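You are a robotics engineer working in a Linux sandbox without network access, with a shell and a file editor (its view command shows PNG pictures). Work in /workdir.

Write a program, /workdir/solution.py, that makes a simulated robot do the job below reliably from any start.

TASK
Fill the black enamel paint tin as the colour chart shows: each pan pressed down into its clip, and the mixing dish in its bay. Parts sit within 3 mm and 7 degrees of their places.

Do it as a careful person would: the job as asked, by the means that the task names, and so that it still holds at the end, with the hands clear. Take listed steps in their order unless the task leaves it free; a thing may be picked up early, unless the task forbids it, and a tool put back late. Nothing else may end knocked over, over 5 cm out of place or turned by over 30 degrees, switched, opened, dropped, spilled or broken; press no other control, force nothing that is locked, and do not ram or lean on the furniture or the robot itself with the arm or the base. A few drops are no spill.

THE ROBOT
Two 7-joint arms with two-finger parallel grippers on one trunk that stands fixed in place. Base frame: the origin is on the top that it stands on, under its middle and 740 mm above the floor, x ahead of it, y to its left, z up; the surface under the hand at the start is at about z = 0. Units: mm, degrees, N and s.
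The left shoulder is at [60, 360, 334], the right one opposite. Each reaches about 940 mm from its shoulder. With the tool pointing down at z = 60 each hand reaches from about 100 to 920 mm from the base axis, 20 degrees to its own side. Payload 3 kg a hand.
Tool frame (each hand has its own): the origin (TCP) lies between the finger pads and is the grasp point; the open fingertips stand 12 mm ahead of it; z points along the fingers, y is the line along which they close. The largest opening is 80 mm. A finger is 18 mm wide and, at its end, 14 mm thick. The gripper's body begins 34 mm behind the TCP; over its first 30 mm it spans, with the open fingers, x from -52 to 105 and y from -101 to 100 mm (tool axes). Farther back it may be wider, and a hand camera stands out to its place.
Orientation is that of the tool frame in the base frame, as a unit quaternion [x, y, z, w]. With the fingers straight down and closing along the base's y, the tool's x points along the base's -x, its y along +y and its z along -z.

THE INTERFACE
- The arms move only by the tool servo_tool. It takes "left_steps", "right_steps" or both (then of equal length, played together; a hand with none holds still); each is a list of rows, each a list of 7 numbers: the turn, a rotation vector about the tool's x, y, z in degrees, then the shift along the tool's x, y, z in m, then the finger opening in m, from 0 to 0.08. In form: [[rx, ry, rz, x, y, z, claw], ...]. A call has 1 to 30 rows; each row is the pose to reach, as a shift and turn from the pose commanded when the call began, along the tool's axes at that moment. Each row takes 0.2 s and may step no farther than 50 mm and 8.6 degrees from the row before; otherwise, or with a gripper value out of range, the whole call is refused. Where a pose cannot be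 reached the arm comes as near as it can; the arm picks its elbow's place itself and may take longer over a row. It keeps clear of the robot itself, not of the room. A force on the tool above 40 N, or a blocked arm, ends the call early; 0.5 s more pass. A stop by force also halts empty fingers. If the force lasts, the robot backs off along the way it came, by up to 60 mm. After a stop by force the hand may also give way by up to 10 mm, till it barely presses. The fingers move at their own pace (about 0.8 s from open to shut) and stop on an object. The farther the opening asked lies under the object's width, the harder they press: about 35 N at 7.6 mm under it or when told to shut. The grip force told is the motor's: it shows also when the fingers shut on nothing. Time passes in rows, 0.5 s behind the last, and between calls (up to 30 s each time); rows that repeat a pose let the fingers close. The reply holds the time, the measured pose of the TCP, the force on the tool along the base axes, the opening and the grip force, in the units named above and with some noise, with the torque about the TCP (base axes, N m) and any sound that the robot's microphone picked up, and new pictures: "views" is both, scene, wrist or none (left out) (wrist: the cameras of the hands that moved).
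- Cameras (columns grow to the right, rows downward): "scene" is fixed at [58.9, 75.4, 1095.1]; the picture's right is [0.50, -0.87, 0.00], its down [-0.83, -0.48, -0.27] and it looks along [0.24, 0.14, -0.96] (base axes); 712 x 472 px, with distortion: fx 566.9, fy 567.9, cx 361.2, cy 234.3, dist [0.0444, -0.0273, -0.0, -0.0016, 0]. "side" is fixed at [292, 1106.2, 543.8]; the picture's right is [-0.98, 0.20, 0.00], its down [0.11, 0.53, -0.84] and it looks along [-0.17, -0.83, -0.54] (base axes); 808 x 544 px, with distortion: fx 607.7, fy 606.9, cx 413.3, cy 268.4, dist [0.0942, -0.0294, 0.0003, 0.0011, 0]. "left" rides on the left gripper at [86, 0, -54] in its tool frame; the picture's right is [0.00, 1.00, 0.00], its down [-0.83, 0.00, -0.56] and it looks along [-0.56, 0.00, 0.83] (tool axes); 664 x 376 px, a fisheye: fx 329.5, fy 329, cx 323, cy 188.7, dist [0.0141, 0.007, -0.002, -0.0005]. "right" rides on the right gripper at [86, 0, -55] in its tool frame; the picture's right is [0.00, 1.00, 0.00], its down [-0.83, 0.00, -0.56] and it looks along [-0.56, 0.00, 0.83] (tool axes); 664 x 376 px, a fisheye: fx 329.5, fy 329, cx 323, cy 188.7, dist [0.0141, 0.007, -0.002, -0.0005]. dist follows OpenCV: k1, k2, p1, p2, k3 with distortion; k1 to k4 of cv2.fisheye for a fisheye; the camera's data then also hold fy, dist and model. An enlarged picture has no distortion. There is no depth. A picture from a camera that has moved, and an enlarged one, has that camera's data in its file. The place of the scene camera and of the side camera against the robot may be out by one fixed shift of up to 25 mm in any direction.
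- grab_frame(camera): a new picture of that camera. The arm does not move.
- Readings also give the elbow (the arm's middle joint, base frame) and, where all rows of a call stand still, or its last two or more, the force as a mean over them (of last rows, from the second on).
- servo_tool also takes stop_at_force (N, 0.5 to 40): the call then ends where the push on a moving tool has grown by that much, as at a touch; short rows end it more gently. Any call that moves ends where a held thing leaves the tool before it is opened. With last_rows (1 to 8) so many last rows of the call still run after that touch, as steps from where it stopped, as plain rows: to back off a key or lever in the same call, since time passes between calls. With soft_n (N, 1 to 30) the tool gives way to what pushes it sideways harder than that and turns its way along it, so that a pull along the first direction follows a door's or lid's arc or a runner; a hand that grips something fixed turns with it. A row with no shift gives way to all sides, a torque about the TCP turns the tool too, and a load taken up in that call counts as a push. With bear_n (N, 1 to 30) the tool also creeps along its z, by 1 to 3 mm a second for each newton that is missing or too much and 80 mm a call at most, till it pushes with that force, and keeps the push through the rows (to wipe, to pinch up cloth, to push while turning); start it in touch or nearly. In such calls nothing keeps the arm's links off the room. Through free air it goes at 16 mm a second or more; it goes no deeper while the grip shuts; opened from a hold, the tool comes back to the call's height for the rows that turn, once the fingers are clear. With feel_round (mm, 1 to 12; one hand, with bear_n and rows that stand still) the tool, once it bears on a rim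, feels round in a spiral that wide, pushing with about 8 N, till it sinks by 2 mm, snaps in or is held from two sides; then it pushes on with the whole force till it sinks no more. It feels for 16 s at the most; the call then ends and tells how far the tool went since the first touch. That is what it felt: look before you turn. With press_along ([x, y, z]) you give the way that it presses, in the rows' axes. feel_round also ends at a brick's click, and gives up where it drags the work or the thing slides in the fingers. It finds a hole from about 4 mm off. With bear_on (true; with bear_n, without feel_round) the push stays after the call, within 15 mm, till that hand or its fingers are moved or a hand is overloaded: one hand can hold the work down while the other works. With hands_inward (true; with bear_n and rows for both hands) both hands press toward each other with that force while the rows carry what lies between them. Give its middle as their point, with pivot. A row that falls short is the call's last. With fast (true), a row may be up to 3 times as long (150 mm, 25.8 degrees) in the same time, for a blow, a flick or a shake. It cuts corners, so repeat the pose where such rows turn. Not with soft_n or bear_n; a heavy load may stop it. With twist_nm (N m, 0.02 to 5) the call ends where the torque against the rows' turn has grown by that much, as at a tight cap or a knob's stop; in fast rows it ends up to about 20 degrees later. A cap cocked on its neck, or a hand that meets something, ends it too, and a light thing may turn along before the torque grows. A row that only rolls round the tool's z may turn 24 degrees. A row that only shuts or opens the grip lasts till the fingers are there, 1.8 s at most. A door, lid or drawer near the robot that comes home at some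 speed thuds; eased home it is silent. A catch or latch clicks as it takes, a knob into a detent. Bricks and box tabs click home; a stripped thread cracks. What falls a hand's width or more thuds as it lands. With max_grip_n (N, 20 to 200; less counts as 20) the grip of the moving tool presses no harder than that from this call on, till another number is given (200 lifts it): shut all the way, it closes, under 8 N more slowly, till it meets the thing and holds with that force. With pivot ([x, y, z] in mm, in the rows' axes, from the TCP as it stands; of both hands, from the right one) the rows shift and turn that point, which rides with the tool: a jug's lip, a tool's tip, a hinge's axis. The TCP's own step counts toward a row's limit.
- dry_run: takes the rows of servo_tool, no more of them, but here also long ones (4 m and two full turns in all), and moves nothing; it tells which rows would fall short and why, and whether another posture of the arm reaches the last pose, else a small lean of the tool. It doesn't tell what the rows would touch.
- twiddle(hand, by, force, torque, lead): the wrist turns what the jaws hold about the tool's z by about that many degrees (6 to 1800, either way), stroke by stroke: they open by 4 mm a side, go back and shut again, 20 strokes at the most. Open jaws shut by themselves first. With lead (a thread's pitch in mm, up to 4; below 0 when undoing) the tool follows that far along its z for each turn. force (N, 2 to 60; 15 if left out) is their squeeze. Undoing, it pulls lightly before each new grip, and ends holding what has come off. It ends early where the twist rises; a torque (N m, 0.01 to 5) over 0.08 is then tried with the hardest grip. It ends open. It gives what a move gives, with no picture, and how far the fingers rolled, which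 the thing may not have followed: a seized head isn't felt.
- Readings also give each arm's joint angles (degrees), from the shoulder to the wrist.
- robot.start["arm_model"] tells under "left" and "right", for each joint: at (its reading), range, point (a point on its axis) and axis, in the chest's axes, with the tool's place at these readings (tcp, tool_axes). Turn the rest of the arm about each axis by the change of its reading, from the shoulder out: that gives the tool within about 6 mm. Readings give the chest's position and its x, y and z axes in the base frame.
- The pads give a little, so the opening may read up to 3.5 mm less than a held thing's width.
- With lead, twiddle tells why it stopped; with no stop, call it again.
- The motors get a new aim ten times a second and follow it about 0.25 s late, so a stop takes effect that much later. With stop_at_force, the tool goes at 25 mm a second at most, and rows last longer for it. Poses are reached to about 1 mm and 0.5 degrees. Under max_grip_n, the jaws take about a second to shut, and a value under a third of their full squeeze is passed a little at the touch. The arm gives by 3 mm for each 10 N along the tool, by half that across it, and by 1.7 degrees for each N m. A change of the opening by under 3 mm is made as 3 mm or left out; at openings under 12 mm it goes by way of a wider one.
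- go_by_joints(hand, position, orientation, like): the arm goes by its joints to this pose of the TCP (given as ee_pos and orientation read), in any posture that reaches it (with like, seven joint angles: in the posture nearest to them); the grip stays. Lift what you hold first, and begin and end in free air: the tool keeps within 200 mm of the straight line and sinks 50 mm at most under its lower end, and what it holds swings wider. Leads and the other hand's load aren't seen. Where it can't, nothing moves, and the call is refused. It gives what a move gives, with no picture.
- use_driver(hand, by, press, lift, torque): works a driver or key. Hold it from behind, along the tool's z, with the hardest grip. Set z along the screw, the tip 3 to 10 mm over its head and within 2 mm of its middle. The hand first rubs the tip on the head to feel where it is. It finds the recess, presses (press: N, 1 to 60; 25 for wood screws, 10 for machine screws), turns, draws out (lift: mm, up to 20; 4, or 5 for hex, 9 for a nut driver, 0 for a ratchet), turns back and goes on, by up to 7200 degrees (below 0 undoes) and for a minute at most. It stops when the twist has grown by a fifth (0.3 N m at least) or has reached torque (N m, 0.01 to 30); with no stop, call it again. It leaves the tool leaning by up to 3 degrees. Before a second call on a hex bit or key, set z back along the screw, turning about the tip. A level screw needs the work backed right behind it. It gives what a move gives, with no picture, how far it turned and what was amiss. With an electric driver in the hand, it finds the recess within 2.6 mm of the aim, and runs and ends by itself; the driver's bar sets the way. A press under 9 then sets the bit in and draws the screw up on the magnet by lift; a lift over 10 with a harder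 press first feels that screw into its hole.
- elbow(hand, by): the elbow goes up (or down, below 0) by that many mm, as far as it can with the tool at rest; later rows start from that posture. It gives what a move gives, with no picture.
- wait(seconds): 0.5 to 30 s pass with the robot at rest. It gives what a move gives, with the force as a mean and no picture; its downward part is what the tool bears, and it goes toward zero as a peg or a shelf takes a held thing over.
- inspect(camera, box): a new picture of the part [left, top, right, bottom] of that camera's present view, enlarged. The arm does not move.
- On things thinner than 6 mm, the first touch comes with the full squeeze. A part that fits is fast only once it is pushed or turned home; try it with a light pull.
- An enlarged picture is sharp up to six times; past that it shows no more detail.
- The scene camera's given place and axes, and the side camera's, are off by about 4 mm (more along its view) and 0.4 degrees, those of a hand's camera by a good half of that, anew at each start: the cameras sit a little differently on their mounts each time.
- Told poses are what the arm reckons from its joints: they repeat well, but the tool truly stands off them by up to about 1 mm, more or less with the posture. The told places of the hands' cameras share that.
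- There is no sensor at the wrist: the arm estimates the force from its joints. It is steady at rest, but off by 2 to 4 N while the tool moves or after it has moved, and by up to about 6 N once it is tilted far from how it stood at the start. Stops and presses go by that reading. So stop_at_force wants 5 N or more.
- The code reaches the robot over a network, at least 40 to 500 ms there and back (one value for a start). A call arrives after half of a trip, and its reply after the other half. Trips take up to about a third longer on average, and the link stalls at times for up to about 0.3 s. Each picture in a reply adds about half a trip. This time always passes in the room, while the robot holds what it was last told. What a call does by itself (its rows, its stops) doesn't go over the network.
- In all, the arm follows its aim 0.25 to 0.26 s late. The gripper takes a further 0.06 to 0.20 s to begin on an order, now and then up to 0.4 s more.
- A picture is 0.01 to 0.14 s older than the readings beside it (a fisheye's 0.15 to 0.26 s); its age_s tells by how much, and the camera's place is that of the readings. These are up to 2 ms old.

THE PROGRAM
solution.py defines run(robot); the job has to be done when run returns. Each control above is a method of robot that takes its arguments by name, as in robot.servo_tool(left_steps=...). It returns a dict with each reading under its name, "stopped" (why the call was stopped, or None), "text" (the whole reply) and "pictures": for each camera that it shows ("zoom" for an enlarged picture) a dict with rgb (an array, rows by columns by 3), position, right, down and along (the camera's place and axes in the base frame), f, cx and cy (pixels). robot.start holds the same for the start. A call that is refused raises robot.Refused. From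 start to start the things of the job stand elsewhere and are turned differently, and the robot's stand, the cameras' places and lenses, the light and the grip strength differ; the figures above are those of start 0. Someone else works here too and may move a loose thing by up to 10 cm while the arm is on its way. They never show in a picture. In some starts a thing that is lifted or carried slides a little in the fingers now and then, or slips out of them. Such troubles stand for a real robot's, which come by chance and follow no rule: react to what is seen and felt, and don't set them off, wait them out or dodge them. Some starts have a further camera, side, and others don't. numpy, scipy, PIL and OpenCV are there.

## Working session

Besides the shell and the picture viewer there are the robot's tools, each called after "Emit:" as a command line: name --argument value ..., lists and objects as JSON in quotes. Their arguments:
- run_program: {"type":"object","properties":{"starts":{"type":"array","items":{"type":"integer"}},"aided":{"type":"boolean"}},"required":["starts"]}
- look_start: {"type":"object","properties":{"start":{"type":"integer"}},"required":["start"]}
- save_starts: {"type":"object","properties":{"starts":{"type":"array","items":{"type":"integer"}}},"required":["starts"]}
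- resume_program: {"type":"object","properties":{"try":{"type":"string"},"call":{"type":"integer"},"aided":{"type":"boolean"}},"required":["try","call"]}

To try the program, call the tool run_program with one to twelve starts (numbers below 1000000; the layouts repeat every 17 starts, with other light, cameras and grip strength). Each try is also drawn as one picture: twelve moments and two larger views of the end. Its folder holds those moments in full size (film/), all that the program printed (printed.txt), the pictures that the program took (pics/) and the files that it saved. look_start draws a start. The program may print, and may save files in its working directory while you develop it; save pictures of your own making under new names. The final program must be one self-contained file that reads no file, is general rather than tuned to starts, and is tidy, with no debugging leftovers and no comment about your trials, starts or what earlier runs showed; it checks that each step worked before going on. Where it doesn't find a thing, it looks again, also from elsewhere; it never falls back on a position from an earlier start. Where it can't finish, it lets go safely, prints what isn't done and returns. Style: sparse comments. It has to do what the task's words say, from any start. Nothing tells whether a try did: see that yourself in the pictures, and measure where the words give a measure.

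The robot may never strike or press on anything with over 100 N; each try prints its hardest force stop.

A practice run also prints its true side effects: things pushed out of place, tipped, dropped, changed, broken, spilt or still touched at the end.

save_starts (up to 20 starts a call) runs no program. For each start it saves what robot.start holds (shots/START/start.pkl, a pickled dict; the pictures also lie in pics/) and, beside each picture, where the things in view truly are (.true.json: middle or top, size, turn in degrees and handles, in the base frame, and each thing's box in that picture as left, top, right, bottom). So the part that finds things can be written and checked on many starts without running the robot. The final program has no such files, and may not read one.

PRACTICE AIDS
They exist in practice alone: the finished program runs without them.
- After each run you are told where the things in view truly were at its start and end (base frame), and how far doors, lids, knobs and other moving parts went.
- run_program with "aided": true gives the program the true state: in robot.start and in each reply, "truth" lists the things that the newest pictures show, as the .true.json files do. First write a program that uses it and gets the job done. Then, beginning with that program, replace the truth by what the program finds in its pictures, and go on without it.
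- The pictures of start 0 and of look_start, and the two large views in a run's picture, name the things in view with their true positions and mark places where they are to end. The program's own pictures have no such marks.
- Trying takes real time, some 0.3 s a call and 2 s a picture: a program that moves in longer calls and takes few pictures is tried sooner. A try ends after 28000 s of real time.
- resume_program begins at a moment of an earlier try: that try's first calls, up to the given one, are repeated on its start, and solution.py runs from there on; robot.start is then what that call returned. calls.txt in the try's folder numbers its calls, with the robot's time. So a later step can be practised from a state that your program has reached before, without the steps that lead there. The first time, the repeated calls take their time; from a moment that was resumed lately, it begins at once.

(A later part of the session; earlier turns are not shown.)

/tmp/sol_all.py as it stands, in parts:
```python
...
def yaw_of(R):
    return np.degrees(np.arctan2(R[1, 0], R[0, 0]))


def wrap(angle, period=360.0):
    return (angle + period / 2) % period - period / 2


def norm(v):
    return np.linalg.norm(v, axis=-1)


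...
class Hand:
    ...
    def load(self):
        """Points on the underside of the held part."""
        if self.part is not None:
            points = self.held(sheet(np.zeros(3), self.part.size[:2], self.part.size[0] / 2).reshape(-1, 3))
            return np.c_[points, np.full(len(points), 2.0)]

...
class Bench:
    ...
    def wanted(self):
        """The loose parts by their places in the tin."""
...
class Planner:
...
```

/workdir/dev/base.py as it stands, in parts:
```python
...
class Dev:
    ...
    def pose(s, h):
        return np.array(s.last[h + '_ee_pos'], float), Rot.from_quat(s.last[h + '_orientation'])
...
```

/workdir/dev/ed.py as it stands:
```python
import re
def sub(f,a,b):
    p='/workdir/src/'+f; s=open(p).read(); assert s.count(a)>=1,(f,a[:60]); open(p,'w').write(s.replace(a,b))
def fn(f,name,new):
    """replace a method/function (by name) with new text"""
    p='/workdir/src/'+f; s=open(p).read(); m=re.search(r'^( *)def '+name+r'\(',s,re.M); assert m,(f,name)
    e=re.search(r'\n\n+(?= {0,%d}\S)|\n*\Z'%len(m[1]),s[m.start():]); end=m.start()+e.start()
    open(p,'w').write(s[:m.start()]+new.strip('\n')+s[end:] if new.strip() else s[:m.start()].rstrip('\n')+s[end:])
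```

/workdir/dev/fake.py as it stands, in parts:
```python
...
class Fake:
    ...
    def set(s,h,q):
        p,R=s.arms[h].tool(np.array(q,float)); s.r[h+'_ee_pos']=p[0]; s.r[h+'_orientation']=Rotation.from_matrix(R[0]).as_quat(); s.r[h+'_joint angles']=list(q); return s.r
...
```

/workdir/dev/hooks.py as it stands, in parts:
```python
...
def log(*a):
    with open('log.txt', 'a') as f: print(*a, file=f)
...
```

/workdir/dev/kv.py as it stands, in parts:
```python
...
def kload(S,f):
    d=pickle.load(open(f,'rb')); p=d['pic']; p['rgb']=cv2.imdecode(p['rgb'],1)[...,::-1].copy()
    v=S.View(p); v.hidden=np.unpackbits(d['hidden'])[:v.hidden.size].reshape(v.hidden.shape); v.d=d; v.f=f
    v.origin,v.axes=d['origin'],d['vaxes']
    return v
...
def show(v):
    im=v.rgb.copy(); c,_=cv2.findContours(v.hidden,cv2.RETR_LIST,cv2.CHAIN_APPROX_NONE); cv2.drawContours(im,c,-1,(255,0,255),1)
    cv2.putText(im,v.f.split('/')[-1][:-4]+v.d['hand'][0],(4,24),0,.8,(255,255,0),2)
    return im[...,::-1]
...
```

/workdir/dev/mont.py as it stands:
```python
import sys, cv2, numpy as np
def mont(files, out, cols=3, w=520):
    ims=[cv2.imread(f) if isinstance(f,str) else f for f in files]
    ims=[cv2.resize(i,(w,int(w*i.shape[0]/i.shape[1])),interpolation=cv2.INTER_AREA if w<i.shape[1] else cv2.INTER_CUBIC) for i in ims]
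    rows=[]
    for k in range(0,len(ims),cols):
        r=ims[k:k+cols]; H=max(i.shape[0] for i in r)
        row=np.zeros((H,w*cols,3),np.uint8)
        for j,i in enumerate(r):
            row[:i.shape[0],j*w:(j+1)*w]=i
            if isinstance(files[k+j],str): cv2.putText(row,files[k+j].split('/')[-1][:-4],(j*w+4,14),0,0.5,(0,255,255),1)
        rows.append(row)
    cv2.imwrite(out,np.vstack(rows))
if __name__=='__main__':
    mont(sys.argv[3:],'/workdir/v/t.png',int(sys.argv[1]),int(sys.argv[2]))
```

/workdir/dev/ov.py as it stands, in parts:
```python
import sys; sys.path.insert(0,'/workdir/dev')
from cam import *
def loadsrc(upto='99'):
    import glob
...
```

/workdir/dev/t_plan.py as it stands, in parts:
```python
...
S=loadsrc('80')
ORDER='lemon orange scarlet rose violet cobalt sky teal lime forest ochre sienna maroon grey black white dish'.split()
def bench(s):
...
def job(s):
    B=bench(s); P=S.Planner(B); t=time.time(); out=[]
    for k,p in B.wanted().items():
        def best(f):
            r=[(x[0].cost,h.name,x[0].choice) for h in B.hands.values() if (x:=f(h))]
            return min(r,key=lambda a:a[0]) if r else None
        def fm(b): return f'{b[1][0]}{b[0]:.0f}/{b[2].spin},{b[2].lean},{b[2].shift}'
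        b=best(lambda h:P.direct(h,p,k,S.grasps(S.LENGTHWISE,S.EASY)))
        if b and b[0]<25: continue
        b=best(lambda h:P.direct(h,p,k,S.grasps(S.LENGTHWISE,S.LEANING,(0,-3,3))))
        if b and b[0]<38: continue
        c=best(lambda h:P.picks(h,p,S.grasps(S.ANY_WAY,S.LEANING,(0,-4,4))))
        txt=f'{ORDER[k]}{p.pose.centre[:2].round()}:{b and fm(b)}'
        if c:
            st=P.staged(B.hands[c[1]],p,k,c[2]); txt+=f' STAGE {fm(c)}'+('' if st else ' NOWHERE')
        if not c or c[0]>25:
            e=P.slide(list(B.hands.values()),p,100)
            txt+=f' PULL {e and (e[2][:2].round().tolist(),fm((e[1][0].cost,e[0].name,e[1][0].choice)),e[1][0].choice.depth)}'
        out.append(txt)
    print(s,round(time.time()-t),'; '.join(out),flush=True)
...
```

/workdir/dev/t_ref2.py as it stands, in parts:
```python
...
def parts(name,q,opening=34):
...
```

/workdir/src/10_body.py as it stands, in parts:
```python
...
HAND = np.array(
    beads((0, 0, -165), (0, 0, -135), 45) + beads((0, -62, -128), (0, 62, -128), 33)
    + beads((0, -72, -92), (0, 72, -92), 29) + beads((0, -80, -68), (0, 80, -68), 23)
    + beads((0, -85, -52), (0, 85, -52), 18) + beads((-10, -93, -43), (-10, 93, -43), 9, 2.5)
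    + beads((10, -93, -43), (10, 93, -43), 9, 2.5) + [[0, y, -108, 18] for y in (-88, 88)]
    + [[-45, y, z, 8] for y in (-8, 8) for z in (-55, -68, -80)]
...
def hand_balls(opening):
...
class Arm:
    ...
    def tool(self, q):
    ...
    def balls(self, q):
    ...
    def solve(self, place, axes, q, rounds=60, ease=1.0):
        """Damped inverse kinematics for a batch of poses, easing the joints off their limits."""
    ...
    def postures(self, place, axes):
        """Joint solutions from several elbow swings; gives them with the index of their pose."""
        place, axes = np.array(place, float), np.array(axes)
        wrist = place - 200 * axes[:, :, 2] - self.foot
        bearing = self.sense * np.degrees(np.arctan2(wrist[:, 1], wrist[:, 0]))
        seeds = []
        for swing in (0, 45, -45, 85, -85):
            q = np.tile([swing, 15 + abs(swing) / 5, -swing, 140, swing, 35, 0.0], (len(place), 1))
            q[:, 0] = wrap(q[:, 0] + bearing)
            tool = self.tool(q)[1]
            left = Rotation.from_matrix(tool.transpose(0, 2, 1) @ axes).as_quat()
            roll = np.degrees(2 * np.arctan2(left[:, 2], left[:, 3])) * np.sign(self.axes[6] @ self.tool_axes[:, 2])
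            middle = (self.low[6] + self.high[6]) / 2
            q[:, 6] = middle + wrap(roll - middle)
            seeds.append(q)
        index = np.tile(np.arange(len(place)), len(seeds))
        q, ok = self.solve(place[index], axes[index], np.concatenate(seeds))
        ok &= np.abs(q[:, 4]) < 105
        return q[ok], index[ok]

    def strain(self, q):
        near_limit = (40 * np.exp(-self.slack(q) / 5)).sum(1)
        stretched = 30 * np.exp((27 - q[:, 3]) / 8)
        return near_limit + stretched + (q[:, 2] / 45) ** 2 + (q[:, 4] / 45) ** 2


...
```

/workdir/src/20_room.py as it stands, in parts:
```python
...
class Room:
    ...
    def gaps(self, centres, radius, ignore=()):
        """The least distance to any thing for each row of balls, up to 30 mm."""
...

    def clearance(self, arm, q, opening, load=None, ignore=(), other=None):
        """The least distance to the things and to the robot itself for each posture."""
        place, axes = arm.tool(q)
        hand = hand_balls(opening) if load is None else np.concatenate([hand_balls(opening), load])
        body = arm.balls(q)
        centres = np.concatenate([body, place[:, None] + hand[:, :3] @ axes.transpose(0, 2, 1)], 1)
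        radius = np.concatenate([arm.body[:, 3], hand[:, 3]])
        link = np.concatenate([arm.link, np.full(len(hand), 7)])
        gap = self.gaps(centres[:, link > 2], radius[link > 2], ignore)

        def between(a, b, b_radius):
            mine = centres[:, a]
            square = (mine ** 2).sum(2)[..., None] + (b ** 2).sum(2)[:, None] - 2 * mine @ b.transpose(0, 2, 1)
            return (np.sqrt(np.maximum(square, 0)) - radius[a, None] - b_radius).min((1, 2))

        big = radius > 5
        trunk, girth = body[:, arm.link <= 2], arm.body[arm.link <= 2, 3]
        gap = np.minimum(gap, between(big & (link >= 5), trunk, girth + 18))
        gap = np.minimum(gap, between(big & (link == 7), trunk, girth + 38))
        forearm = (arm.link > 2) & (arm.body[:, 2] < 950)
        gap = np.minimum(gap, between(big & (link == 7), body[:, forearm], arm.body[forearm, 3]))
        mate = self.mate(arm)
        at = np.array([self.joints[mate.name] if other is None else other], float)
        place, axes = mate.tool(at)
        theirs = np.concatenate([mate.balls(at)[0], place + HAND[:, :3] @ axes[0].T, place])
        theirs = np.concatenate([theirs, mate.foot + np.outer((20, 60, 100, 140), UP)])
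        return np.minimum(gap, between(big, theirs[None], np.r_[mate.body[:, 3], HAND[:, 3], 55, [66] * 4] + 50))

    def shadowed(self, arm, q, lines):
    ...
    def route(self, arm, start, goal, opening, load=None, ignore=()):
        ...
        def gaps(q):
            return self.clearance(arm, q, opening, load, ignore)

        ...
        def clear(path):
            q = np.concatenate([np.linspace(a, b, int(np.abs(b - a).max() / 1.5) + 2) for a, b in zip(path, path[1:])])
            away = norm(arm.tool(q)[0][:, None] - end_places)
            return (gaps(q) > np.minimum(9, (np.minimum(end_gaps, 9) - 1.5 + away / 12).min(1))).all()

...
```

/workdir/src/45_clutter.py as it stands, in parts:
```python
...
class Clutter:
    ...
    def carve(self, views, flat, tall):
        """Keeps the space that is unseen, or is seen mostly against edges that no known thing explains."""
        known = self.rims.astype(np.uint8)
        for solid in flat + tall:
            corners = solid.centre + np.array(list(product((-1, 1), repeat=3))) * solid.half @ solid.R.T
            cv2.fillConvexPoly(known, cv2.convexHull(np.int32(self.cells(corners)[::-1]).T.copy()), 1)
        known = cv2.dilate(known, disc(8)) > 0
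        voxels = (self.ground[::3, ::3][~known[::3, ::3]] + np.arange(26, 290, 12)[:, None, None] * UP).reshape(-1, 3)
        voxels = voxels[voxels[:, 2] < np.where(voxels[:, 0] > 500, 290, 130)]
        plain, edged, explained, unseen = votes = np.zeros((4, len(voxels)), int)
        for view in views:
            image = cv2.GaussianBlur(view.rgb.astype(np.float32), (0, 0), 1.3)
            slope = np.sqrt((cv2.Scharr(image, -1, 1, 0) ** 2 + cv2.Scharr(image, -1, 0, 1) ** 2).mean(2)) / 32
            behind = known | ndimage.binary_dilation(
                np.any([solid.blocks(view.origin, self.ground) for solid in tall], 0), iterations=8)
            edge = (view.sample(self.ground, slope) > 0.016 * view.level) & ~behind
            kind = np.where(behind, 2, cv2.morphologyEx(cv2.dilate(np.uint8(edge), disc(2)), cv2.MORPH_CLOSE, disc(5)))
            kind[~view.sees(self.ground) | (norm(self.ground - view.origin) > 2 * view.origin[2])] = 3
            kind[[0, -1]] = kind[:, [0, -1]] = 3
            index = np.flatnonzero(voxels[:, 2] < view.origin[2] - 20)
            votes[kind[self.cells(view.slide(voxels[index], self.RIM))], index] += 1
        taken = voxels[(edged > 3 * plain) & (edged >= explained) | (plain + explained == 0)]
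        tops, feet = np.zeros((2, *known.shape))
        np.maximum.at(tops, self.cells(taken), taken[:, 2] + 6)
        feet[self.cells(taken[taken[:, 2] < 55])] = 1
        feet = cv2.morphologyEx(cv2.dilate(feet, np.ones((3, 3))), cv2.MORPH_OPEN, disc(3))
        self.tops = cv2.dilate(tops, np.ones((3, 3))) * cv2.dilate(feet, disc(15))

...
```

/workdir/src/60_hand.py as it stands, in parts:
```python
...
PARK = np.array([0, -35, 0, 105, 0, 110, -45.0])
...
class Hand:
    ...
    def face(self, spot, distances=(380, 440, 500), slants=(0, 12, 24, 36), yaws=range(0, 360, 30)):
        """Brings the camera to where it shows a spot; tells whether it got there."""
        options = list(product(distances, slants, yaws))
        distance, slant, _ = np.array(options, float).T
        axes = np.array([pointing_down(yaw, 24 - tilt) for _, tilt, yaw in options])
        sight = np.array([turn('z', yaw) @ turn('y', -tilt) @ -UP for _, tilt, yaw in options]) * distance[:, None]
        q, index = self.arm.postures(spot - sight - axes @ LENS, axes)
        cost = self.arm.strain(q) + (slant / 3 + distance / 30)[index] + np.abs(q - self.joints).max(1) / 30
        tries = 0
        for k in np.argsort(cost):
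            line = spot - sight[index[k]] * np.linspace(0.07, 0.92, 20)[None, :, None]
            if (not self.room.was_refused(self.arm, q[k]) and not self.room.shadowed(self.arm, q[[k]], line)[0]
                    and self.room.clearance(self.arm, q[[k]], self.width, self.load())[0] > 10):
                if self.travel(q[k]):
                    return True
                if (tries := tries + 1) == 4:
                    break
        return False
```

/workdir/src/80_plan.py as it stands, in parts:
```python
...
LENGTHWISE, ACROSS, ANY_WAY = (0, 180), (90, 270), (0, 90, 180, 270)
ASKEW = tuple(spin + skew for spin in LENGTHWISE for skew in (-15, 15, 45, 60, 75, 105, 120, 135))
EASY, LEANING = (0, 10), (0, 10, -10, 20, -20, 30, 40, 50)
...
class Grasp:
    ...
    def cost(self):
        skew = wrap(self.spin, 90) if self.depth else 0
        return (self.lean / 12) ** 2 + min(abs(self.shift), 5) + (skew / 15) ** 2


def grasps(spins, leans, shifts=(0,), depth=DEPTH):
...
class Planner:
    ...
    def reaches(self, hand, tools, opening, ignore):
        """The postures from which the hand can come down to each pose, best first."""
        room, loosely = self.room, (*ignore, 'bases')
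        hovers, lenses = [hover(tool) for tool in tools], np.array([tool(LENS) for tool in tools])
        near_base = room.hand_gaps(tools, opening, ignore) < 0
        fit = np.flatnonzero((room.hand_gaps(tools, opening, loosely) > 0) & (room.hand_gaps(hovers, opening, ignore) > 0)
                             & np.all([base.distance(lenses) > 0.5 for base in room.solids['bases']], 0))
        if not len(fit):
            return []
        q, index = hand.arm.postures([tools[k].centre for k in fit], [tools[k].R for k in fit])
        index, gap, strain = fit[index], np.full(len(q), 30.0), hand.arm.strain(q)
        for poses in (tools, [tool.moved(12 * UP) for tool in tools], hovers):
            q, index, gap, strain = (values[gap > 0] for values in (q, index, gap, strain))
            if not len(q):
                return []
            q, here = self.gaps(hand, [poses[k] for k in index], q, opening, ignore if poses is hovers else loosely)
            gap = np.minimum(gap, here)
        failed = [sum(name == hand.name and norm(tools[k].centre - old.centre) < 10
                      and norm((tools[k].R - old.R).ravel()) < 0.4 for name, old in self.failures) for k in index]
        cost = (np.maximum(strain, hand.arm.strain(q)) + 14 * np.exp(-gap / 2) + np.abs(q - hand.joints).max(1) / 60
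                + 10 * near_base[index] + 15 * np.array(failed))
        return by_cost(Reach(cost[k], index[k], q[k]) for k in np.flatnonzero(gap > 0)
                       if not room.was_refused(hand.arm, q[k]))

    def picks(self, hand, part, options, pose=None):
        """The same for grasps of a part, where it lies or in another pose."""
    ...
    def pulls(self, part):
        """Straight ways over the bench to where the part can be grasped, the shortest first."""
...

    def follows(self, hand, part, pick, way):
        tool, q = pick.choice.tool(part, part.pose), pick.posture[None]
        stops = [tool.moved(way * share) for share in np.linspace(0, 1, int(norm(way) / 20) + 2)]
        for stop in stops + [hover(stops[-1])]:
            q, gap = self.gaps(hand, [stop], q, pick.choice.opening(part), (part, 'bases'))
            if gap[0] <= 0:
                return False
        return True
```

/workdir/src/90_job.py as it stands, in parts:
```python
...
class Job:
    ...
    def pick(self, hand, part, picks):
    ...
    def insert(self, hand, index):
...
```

View /workdir/v/t.png

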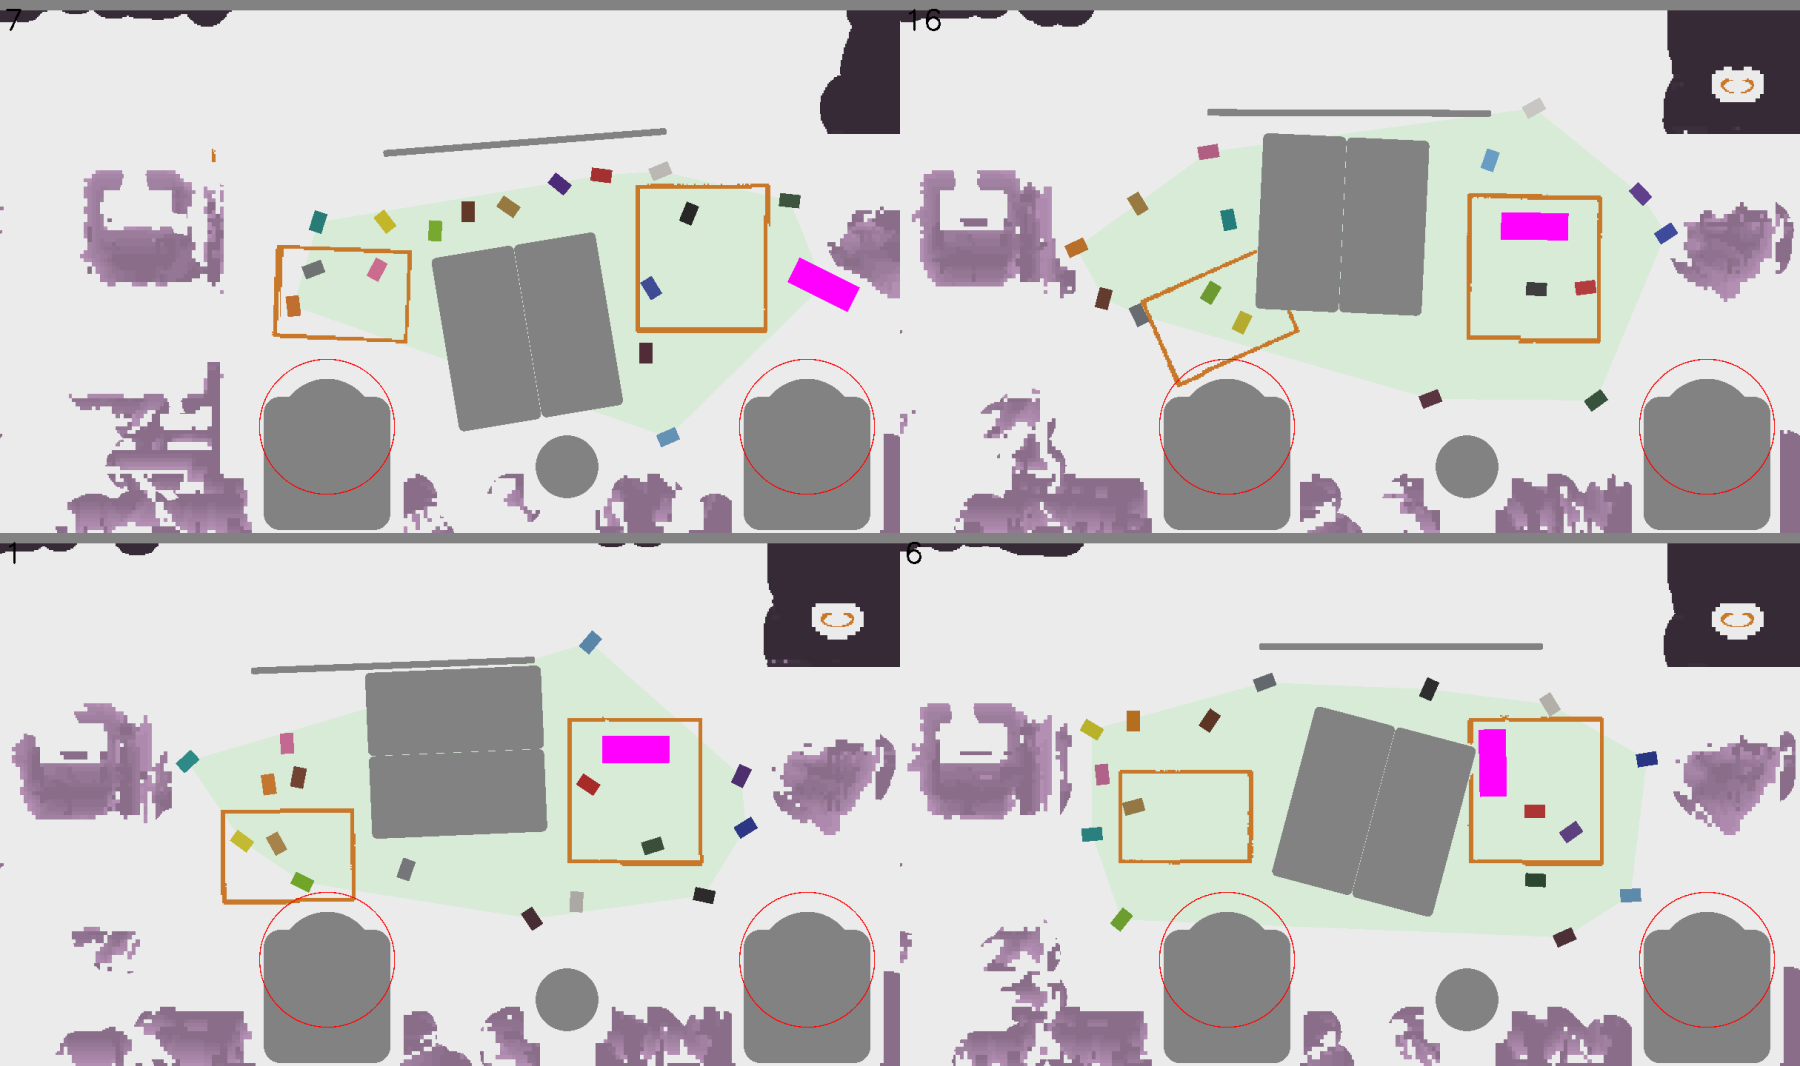

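```bash
cd /workdir && cat > /tmp/t2.py <<'EOF'
import sys; sys.path.insert(0,'dev'); sys.argv=sys.argv[:1]
from t_ref2 import *
R=[];L=[]
for run in ['014_start0','014_start6','014_start9','014_start14','011_start14','011_start9','011_start7']:
    for f in sorted(glob.glob(f'runs/{run}/k*.pkl')):
        d=pickle.load(open(f,'rb')); h=d['hand']; q=d['joints'][h]
        if d['place'][2]>90: continue
        p=parts(h,q); lean=np.degrees(np.arcsin(d['axes'][2,0])); r=np.hypot(d['place'][0]-60,d['place'][1]-360)
        if h=='right' and p[5]<75: R.append((p[5],p[6],round(r),run[-2:]))
        if h=='left' and r<250 and d['held']: L.append((round(r),round(lean),tuple(np.int32(q/3)*3),p[0],p[1],p[4],run[1:3]+run[-2:]))
print(sorted({(float(a),float(b),c,d) for a,b,c,d in R})[:25])
last=None
for l in sorted(set(L)):
    if (l[0],l[1])!=last: print(l[0],l[1],[int(x) for x in l[2]],*l[3:])
    last=(l[0],l[1])
EOF
python3 /tmp/t2.py; grep "== direct" runs/014_start14/log.txt | cut -c1-70
```

```text
[(19.0, 59.0, 226, 't9'), (19.0, 60.0, 228, 't9'), (20.0, 91.0, 237, 't7'), (23.0, 19.0, 141, '14'), (23.0, 20.0, 142, '14'), (24.0, 19.0, 141, '14'), (24.0, 20.0, 141, '14'), (24.0, 20.0, 142, '14'), (25.0, 20.0, 141, '14'), (25.0, 20.0, 142, '14'), (25.0, 21.0, 142, '14'), (25.0, 35.0, 203, '14'), (25.0, 101.0, 232, '14'), (33.0, 85.0, 253, '14'), (34.0, 43.0, 183, 't0'), (36.0, 30.0, 141, '14'), (36.0, 41.0, 209, '14'), (36.0, 81.0, 252, '14'), (37.0, 45.0, 184, 't0'), (37.0, 120.0, 251, 't9'), (39.0, 121.0, 252, 't9'), (41.0, 36.0, 144, '14'), (42.0, 35.0, 202, '14'), (42.0, 94.0, 262, '14'), (43.0, 38.0, 146, '14')]
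141 40 [105, 57, -72, 165, 63, 81, -45] 36.0 80.0 30.0 1114
145 -10 [-6, 12, 21, 165, 150, -15, 12] 51.0 70.0 39.0 14t9
152 50 [-30, 33, 66, 162, -45, 69, 24] 67.0 43.0 62.0 1414
156 57 [42, 15, 0, 159, -3, 60, 0] 85.0 107.0 73.0 1414
157 -10 [-93, 15, 45, 162, 144, -18, 39] 61.0 67.0 48.0 14t6
159 0 [-42, 3, -36, 168, -147, -6, -60] 51.0 41.0 40.0 14t6
160 -10 [-96, 15, 42, 162, 141, -18, 33] 65.0 75.0 52.0 14t6
160 40 [66, 45, -72, 165, 54, 69, -39] 55.0 90.0 49.0 1114
163 0 [-87, 6, 33, 168, 150, -6, 27] 55.0 52.0 44.0 14t6
164 0 [-72, 6, 33, 168, 150, -6, 48] 56.0 53.0 46.0 1114
169 -10 [-21, 21, -60, 162, -138, -18, -69] 74.0 50.0 62.0 14t6
169 0 [42, 6, 33, 165, 147, -6, 15] 60.0 58.0 53.0 1414
170 0 [-90, 6, 36, 165, 147, -6, 27] 62.0 56.0 51.0 14t6
174 40 [60, 63, -69, 165, 60, 72, -63] 76.0 87.0 71.0 14t6
179 50 [-111, 24, 63, 162, -51, 69, 12] 93.0 34.0 66.0 14t6
180 50 [-111, 24, 60, 162, -51, 69, 9] 93.0 34.0 66.0 14t6
183 -10 [57, 12, -24, 162, -138, -15, -6] 58.0 81.0 44.0 14t0
183 50 [57, 57, -63, 162, 45, 63, -63] 95.0 97.0 69.0 14t6
184 10 [-6, 21, 66, 162, 138, -18, -81] 59.0 58.0 44.0 14t0
186 30 [42, 51, -75, 165, 63, 69, -45] 62.0 80.0 56.0 1114
187 30 [42, 51, -75, 165, 63, 66, -45] 63.0 80.0 56.0 1114
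187 40 [30, 36, -69, 162, 45, 63, -30] 82.0 100.0 75.0 1114
191 40 [27, 39, -69, 159, 45, 63, -36] 86.0 102.0 80.0 1114
195 40 [33, 39, -69, 159, 42, 63, -36] 90.0 103.0 84.0 14t6
195 50 [-57, 12, 0, 156, 0, 57, 0] 110.0 113.0 103.0 1114
196 50 [-57, 12, 0, 156, 0, 57, 0] 110.0 113.0 103.0 1114
200 50 [78, 9, -3, 162, -39, 51, -3] 94.0 84.0 64.0 14t9
201 10 [-30, 9, -6, 162, -135, -12, -156] 38.0 86.0 33.0 1114
201 50 [30, 15, 39, 162, -51, 60, 3] 96.0 50.0 66.0 11t9
204 50 [-21, 9, 42, 165, -57, 57, 0] 78.0 23.0 51.0 1414
205 50 [-51, 6, 3, 165, 48, 51, 3] 80.0 87.0 52.0 1414
206 10 [-27, 9, -18, 159, -135, -18, -165] 54.0 93.0 42.0 1414
207 -10 [9, 9, 0, 162, 135, -12, -24] 44.0 98.0 39.0 1114
218 50 [-66, 9, 9, 162, 39, 54, 6] 103.0 98.0 80.0 1414
219 50 [-81, 15, 0, 153, 12, 57, 3] 134.0 119.0 127.0 1114
220 50 [-81, 15, 0, 153, 12, 57, 3] 135.0 119.0 129.0 1414
225 -10 [0, 12, 27, 159, 126, -18, -12] 64.0 104.0 58.0 14t9
225 10 [0, 12, -24, 159, -126, -18, -165] 62.0 75.0 58.0 11t9
226 -10 [0, 12, -24, 159, -129, -18, 15] 63.0 79.0 58.0 14t9
226 10 [0, 9, -18, 159, -126, -15, -159] 61.0 79.0 57.0 14t9
227 10 [-6, 12, -18, 156, -135, -18, -159] 67.0 101.0 60.0 14t9
227 50 [-63, 9, 6, 159, 39, 54, 6] 115.0 103.0 91.0 1114
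228 10 [-3, 15, 36, 159, 126, -21, -183] 72.0 106.0 62.0 11t9
233 10 [15, 9, 36, 162, -141, 0, -72] 85.0 39.0 102.0 1114
233 50 [48, 9, -6, 159, -42, 54, -6] 115.0 95.0 91.0 11t9
234 0 [-12, 15, 57, 159, 126, -15, 78] 114.0 88.0 116.0 14t6
234 50 [-12, 12, -9, 156, -30, 54, -9] 134.0 107.0 112.0 14t9
235 10 [0, 9, -6, 159, -126, -12, -147] 69.0 90.0 65.0 14t9
235 50 [-12, 12, -9, 156, -30, 54, -9] 135.0 107.0 112.0 11t9
237 0 [-51, 15, 60, 159, 123, -18, 84] 114.0 88.0 117.0 11t7
237 50 [-42, 9, 9, 159, 42, 54, 6] 114.0 103.0 91.0 14t0
238 50 [48, 9, -9, 159, -42, 54, -9] 117.0 95.0 94.0 14t9
241 10 [6, 9, -3, 159, -129, -12, -141] 77.0 96.0 73.0 14t0
242 10 [57, 15, -21, 156, -126, -18, -165] 79.0 93.0 73.0 14t9
243 10 [0, 9, -3, 159, -126, -12, -141] 79.0 93.0 74.0 11t9
243 40 [48, 3, -6, 162, -42, 45, -9] 117.0 84.0 98.0 14t0
244 40 [-24, 9, -6, 156, -9, 51, -3] 141.0 114.0 135.0 14t0
246 -10 [99, 6, -33, 162, 132, -3, -81] 90.0 56.0 77.0 14t6
== direct 1 left Grasp(spin=0, lean=0, shift=0) 20 [392.3 591.1   0. ]
== direct 2 left Grasp(spin=0, lean=10, shift=0) 19 [443.9 128.8   0. 
== direct 3 left Grasp(spin=0, lean=10, shift=0) 20 [393.1 541.8   0. 
== direct 4 right Grasp(spin=0, lean=0, shift=0) 6 [573.2  79.5   0. ]
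== direct 6 right Grasp(spin=0, lean=0, shift=0) 3 [325.7  31.6   6. ]
== direct 12 right Grasp(spin=0, lean=10, shift=0) 14 [245.7 162.8   6
== direct 14 right Grasp(spin=180, lean=0, shift=0) 7 [400.8 -48.9   0
== direct 1 right Grasp(spin=0, lean=-20, shift=0) 14 [140.1 210.3  -0
== direct 5 right Grasp(spin=180, lean=-20, shift=0) 20 [277.1 -36.3  
== direct 15 right Grasp(spin=0, lean=50, shift=0) 29 [133.6  -6.9   0
== direct 8 left Grasp(spin=0, lean=50, shift=0) 29 [128.  544.3   0. 
== direct 9 left Grasp(spin=180, lean=10, shift=3) 33 [335.6 179.4   6
== direct 11 left Grasp(spin=0, lean=50, shift=0) 36 [320.1 633.8   6.
== direct 10 left Grasp(spin=0, lean=50, shift=0) 38 [429.4 649.    0.
== direct 0 right Grasp(spin=180, lean=40, shift=3) 30 [180.9 279.2   
== direct 0 right Grasp(spin=180, lean=40, shift=0) 33 [176.3 272.3   
```

```bash
cd /workdir && python3 - <<'EOF'
import sys; sys.path.insert(0,'dev')
from ed import *
sub('10_body.py',"""        ok &= np.abs(q[:, 4]) < 105
""","")
sub('10_body.py',"(q[:, 2] / 45) ** 2 + (q[:, 4] / 45) ** 2","(q[:, 2] / 45) ** 2 + (q[:, 4] / 38) ** 2")
fn('20_room.py','clearance','''
    def clearance(self, arm, q, opening, load=None, ignore=(), other=None):
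        """For each posture, the least distance to anything, and that to the robot beyond what its control likes."""
        place, axes = arm.tool(q)
        hand = hand_balls(opening) if load is None else np.concatenate([hand_balls(opening), load])
        body = arm.balls(q)
        centres = np.concatenate([body, place[:, None] + hand[:, :3] @ axes.transpose(0, 2, 1)], 1)
        radius = np.concatenate([arm.body[:, 3], hand[:, 3]])
        link = np.concatenate([arm.link, np.full(len(hand), 7)])

        def between(part, balls, girth):
            part = part & (radius > 5)
            mine = centres[:, part]
            square = (mine ** 2).sum(2)[..., None] + (balls ** 2).sum(2)[:, None] - 2 * mine @ balls.transpose(0, 2, 1)
            return (np.sqrt(np.maximum(square, 0)) - radius[part, None] - girth).min((1, 2))

        mate = self.mate(arm)
        at = np.array([self.joints[mate.name] if other is None else other], float)
        place, axes = mate.tool(at)
        theirs = np.concatenate([mate.balls(at)[0], place + HAND[:, :3] @ axes[0].T, place])
        trunk, forearm = arm.link <= 2, (arm.link > 2) & (arm.body[:, 2] < 950)
        own = np.array([between(link >= 5, body[:, trunk], arm.body[trunk, 3]),
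                        between(link == 7, body[:, trunk], arm.body[trunk, 3]),
                        between(link == 7, body[:, forearm], arm.body[forearm, 3]),
                        between(link > 0, theirs[None], np.r_[mate.body[:, 3], HAND[:, 3], 55])]).T
        things = self.gaps(centres[:, link > 2], radius[link > 2], ignore)
        return np.minimum(things, (own - [8, 15, 0, 16]).min(1)), (own - [22, 48, 20, 55]).min(1)
''')
sub('20_room.py',"return self.clearance(arm, q, opening, load, ignore)","return np.array(self.clearance(arm, q, opening, load, ignore))")
sub('20_room.py',"(np.minimum(end_gaps, 9) - 1.5 + away / 12).min(1))).all()","(np.minimum(end_gaps, 9)[:, None] - 1.5 + away / 12).min(2))).all()")
sub('60_hand.py',"self.room.clearance(self.arm, q[[k]], self.width, self.load())[0] > 10):","(np.ravel(self.room.clearance(self.arm, q[[k]], self.width, self.load())) > [10, -15]).all()):")
fn('80_plan.py','gaps','''
    def follow(self, hand, tools, q, opening, ignore):
        """Follows the poses from the given postures; gives the new ones and their two clearances."""
        near, ok = hand.arm.solve(np.array([t.centre for t in tools]), np.array([t.R for t in tools]), q, 25, 0.3)
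        gap, spare = self.room.clearance(hand.arm, near, opening, ignore=ignore, other=PARK)
        return near, np.where(ok & (np.abs(near - q).max(1) < 35), gap, -1), spare
''')
sub('80_plan.py',"q, here = self.gaps(hand,","q, here, spare = self.follow(hand,")
sub('80_plan.py',"+ 10 * near_base[index] + 15 * np.array(failed))","+ 10 * near_base[index] - spare.clip(max=0) / 2 + 15 * np.array(failed))")
sub('80_plan.py',"q, gap = self.gaps(hand,","q, gap, _ = self.follow(hand,")
sub('80_plan.py',"""        skew = wrap(self.spin, 90) if self.depth else 0
        return (self.lean / 12) ** 2 + min(abs(self.shift), 5) + (skew / 15) ** 2""",
"""        skew = wrap(self.spin, 90) if self.depth else 0
        return (self.lean / 12) ** 2 + np.sqrt(3 * abs(self.shift)) + (6 + (skew / 15) ** 2 if skew else 0)""")
fn('80_plan.py','slide','''
    def any_picks(self, hand, part):
        """Every way to take a part up, also askew or off its middle."""
        leans = (*LEANING, 55)
        if part.colour is None:
            return self.picks(hand, part, grasps(LENGTHWISE, leans) + grasps(ACROSS, leans, range(-36, 37, 12)))
        return self.picks(hand, part, grasps(ANY_WAY, leans, (0, -4, 4)) + grasps(ASKEW, (0, 20, 40, 50, 55), (0, 4)))

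    def slide(self, hands, part, limit):
        """A hand, its ways to press on a pan's top, and the way to draw the pan."""
        options = grasps(range(0, 360, 15), (0, 20, -20, 40), depth=0)
        holds = {hand: [pick for pick in self.picks(hand, part, options)[:20] if pick.cost < limit] for hand in hands}
        for way in self.pulls(part) if any(holds.values()) else ():
            for hand in hands:
                if found := [pick for pick in holds[hand] if self.can_draw(hand, part, pick, way)]:
                    return hand, found, way
        return None
''')
sub('80_plan.py',"def follows(","def can_draw(")
s=open('/workdir/dev/t_plan.py').read()
s=s.replace("P.picks(h,p,S.grasps(S.ANY_WAY,S.LEANING,(0,-4,4)))","P.any_picks(h,p)")
open('/workdir/dev/t_plan.py','w').write(s)
EOF
time python3 dev/t_plan.py; grep -h "^press" runs/014*/log.txt | tr -d '[]' | awk '{printf "%s ",$4}'
```

```text
1 17 cobalt[ 258. -268.]:None STAGE l4/270,-10,0; teal[358. 569.]:None STAGE l18/270,40,4; lime[177. 397.]:r41/180,40,0 STAGE r30/180,50,0 PULL ([13.0, -8.0], 'r31/180,40,0', 0); ochre[234. 436.]:l45/180,50,0 STAGE l17/270,40,0; maroon[122.  52.]:None STAGE r6/90,-10,0
0 17 sky[447.  97.]:None PULL ([-0.0, -15.0], 'r6/0,20,0', 0); ochre[259. 679.]:l57/180,50,0 STAGE l36/270,50,4 PULL ([-15.0, 0.0], 'l19/45,-20,0', 0); black[ 268. -196.]:None STAGE l5/270,-20,0
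2 13 orange[ 76. 467.]:None STAGE l62/315,55,4 PULL None; violet[ 84. 103.]:None STAGE r5/270,20,0; forest[79. 35.]:None STAGE r15/270,40,0; ochre[112. 236.]:l45/180,50,0 STAGE r8/270,-20,-4; white[ 256. -254.]:None STAGE l3/270,-10,0
3 19 scarlet[ 314. -329.]:None STAGE l6/90,-20,0; teal[252. 333.]:l38/0,50,-3 STAGE r5/270,20,0; lime[165. 444.]:None STAGE r50/195,50,4 PULL None; forest[ 294. -162.]:None STAGE l2/270,0,0; ochre[266. 489.]:l41/0,-20,-3 STAGE l35/0,-20,-4 PULL ([15.0, -26.0], 'l47/210,40,0', 0); white[  87. -239.]:None STAGE r35/-15,55,0 PULL ([26.0, 15.0], 'r73/300,40,0', 0)
6 9 cobalt[ 361. -270.]:None STAGE l5/270,-20,0; white[ 443. -124.]:None STAGE l7/90,10,-4
7 11 orange[241. 411.]:None STAGE r22/240,20,0; forest[ 399. -334.]:None STAGE l3/90,0,0; maroon[ 170. -118.]:None STAGE l2/90,0,0; dish[ 273. -385.]:None STAGE l15/90,-20,-36 NOWHERE
9 9 orange[268. 679.]:None STAGE l12/270,-10,0
11 13 lemon[137. 433.]:None PULL None; sky[ 295. -368.]:None STAGE r49/300,50,4 PULL None; lime[268. 477.]:None STAGE l26/270,-10,0 PULL ([-15.0, -26.0], 'r25/165,40,0', 0); sienna[ 76. 141.]:None STAGE r9/90,10,0; maroon[ 450. -108.]:None STAGE r3/270,0,0
14 21 lemon[163. 287.]:None STAGE r36/120,50,4 PULL ([15.0, 0.0], 'r34/195,40,0', 0); teal[351. 763.]:None STAGE l13/90,-20,-4; ochre[430. 649.]:l45/0,40,3 STAGE l2/180,0,0 NOWHERE; grey[ 21. 696.]:None STAGE l31/255,50,0 PULL None
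16 12 lemon[216. 338.]:l55/0,50,3 STAGE r7/90,-20,0; orange[329. 586.]:None STAGE l21/90,-20,-4; violet[ 409. -260.]:None STAGE l2/90,0,0; cobalt[ 350. -299.]:None STAGE r31/60,40,0 PULL ([8.0, 13.0], 'r14/30,40,0', 0)
0.02 0.1 0.22 0.32 0.1 -0.03 -0.13 0.02 0.03 0.12 -0.03 -0.04 -0.24 -0.24 -0.07 0.22 0.02 0.22 0. -0.1 -0.18 0.1 -0.54 -0.24 0.12 -0.14 -0.04 1.22 0.62 0.72 0.32 0.52 0.32 0.32 0.02 0.36 0.26 0.36 0.57 0.43 0.02 -0.1 0.77 0.02 -0.08 0.02 1.3 -0.18 -0.2 0. 0. -0.25 -0.23 -0.23 -0.24 -0.34 -0.44 0.07 
real	1m12.427s
user	2m14.913s
sys	0m1.701s
```

```bash
cd /workdir && cat > /tmp/t1.py <<'EOF'
import sys; sys.path.insert(0,'dev')
from t_plan import *
for s,k in ((11,0),(2,1),(3,8),(11,6)):
    B=bench(s); P=S.Planner(B); p=B.wanted()[k]; h=B.hands['left' if p.pose.centre[1]>0 else 'right']
    b=np.degrees(np.arctan2(*(p.pose.centre-h.arm.foot)[1::-1]))
    print(s,ORDER[k],'radial spin',round(S.wrap(b-S.yaw_of(p.pose.R))), 'r',S.norm(p.pose.centre-h.arm.foot).round())
    for cl in (1,0):
        if not cl: B.room.clutter=None
        for lean in (50,53,55,57):
            r=P.picks(h,p,S.grasps(range(1,360,5),(lean,),(0,4)))
            print('   clutter',cl,lean,sorted({int(S.wrap(x.choice.spin)) for x in r}),r and round(r[0].cost))
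EOF
python3 /tmp/t1.py | cut -c1-200
```

```text
11 lemon radial spin -127 r 107.0
   clutter 1 50 [] []
   clutter 1 53 [] []
   clutter 1 55 [] []
   clutter 1 57 [] []
   clutter 0 50 [] []
   clutter 0 53 [-169, -164, -159, -154, -149, -144, -139, -134, -129, -124, -119, -114, -109, -104, -99] 50
   clutter 0 55 [-169, -164, -159, -154, -149, -144, -139, -134, -129, -124, -119, -114, -109, -104, -99, -94] 49
   clutter 0 57 [-169, -164, -159, -154, -149, -144, -139, -134, -129, -124, -119, -114, -109, -104, -99, -94] 51
2 orange radial spin -23 r 108.0
   clutter 1 50 [] []
   clutter 1 53 [-49, -44, -39, -34] 60
   clutter 1 55 [-49, -44, -39] 61
   clutter 1 57 [-49, -44, -39] 61
   clutter 0 50 [] []
   clutter 0 53 [-49, -44, -39, -34, -29, -24, -19, -14, -9, -4, 1] 46
   clutter 0 55 [-49, -44, -39, -34, -29, -24, -19, -14, -9, -4, 1] 46
   clutter 0 57 [-49, -44, -39, -34, -29, -24, -19, -14, -9, -4, 1] 49
3 lime radial spin -99 r 134.0
   clutter 1 50 [-164, -159] 53
   clutter 1 53 [] []
   clutter 1 55 [] []
   clutter 1 57 [] []
   clutter 0 50 [-164, -159, -154, -149, -144, -139, -134, -129, -124, -119, -114, -109, -104, -99, -94, -89, -84, -79, -74, -69, -64, -59, -54, -49, -44, -39, -34] 31
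   clutter 0 53 [-164, -159, -154, -149, -144, -139, -134, -129, -124, -119, -114, -109, -104, -99, -94, -89, -84, -79, -74, -69, -64, -59, -54, -49, -44, -39, -34] 31
   clutter 0 55 [-164, -159, -154, -149, -144, -139, -134, -129, -124, -119, -114, -109, -104, -99, -94, -89, -84, -79, -74, -69, -64, -59, -54, -49, -44, -39, -34, -29] 32
   clutter 0 57 [-169, -164, -159, -154, -149, -144, -139, -134, -129, -124, -119, -114, -109, -104, -99, -94, -89, -84, -79, -74, -69, -64, -59, -54, -49, -44, -39, -34, -29] 35
11 sky radial spin -141 r 236.0
   clutter 1 50 [-59, -54, -49, -44] 37
   clutter 1 53 [-59, -54, -49, -44] 39
   clutter 1 55 [-59, -54, -49, -44] 41
   clutter 1 57 [-59, -54, -49, -44, -39] 43
   clutter 0 50 [-179, -174, -169, -164, -159, -154, -149, -144, -139, -134, -129, -124, -119, -114, -109, -104, -59, -54, -49, -44, -39, -34, -29, -24, 166, 171, 176] 26
   clutter 0 53 [-179, -174, -169, -164, -159, -154, -149, -144, -139, -134, -129, -124, -119, -114, -109, -104, -59, -54, -49, -44, -39, -34, -29, -24, 171, 176] 28
   clutter 0 55 [-179, -174, -169, -164, -159, -154, -149, -144, -139, -134, -129, -124, -119, -114, -109, -104, -59, -54, -49, -44, -39, -34, -29, -24, 171, 176] 30
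   clutter 0 57 [-179, -174, -169, -164, -159, -154, -149, -144, -139, -134, -129, -124, -119, -114, -109, -104, -59, -54, -49, -44, -39, -34, -29, -24, 171, 176] 34
```

```bash
cd /workdir && python3 - <<'EOF'
import sys; sys.path.insert(0,'dev')
from kv import *
S=loadsrc('30')
ims=[]
for s in (2,3,11):
    for k in (19,21,):
        ims.append(show(kload(S,f'runs/009_start{s}/k{k:03d}.pkl')))
mont(ims,'/workdir/v/t.png',2,760)
EOF
```

```text
(no output)
```

View /workdir/v/t.png

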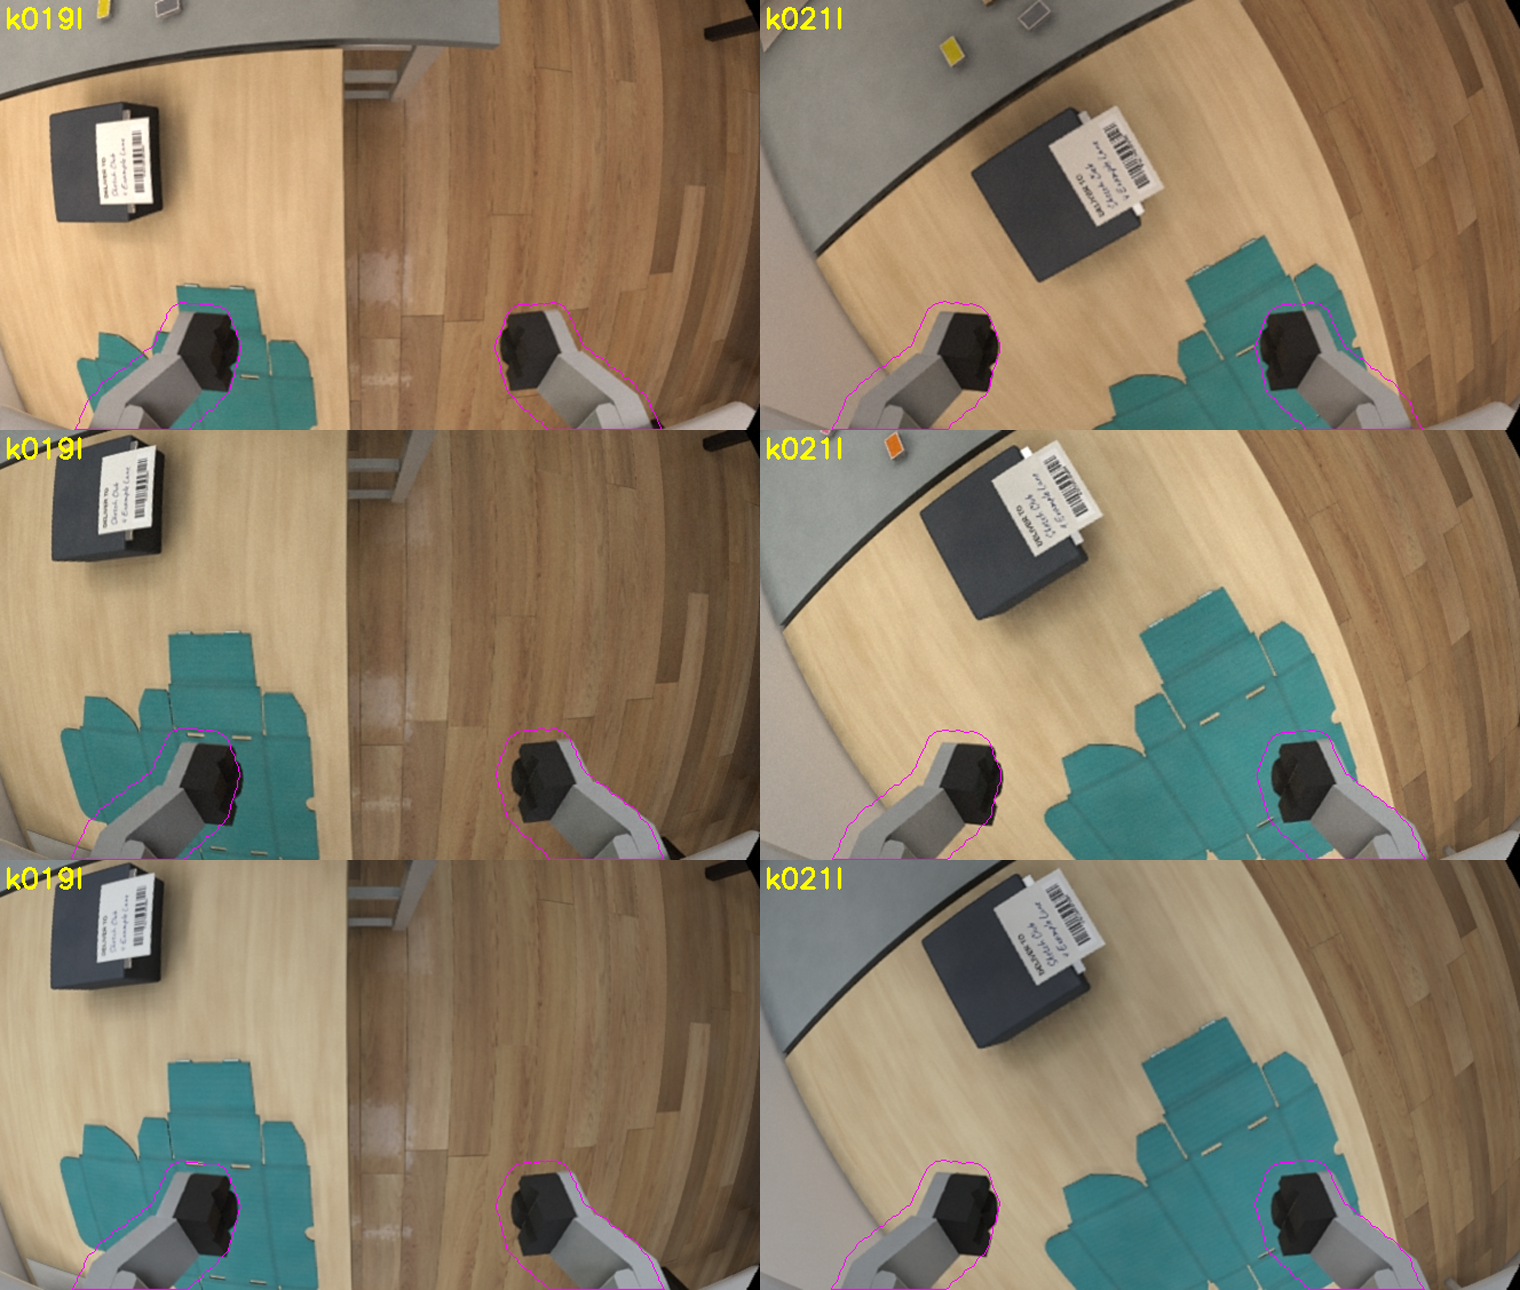

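```bash
cd /workdir && python3 - <<'EOF'
import sys; sys.path.insert(0,'dev')
from ed import *
sub('45_clutter.py',"""            behind = known |""","""            slope *= ndimage.minimum_filter(np.log((image[..., 0] + 12) / (image[..., 2] + 12)), 5) < 0.25
            behind = known |""")
sub('45_clutter.py',"""is seen mostly against edges that no known thing explains.""","""is seen mostly against edges other than known things' and wood's own.""")
EOF
time python3 dev/t_study.py | cut -c1-220 && python3 dev/t_map.py "(2,3,11,14,7,16)" 800
```

```text
0 33 ['tin 0.67 (array([300.7, 264.8,   0. ]), np.float64(-97.5))'] 17 dish [array([373., -24.,   4.])] {}
2 34 ['tin 0.66 (array([272.4, 157.9,   0. ]), np.float64(-88.8))'] 16 dish [] {}
1 31 ['tin 0.7 (array([309. , 163.3,   0. ]), np.float64(-87.6))'] 17 dish [array([ 376., -103.,    4.])] {}
3 30 ['tin 0.64 (array([313.4,  66. ,   0. ]), np.float64(-167.7))'] 17 dish [array([ 383., -203.,    6.])] {}
9 30 ['tin 0.68 (array([307.9, 263. ,   0. ]), np.float64(-90.6))'] 17 dish [array([ 254., -186.,    1.])] {}
6 31 ['tin 0.56 (array([298.7, 200.4,   0. ]), np.float64(165.1))'] 17 dish [array([355., -38.,   5.])] {}
11 30 ['tin 0.62 (array([292.6,  60.5,   0. ]), np.float64(-92.3))'] 16 dish [array([ 316., -200.,    5.])] {'scarlet': [-4.0, -2.0, 0.0], 'violet': [-4.0, -1.0, 0.0], 'cobalt': [-1.0, -4.0, 0.0], 'sky': [-5.0, -1.0, 0.0
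7 30 ['tin 0.64 (array([213. ,  -2.2,   0. ]), np.float64(9.5))'] 17 dish [array([ 273., -385.,    0.])] {}
14 20 ['tin 0.64 (array([291.5, 358.6,   0. ]), np.float64(-77.5))'] 17 dish [array([377.,  97.,   5.])] {'sienna': [-3.0, 2.0, 0.0]}
16 21 ['tin 0.58 (array([360.5, 124.3,   0. ]), np.float64(-2.7))'] 17 dish [array([ 361., -102.,    5.])] {}
real	2m48.792s
user	5m9.618s
sys	0m6.086s
```

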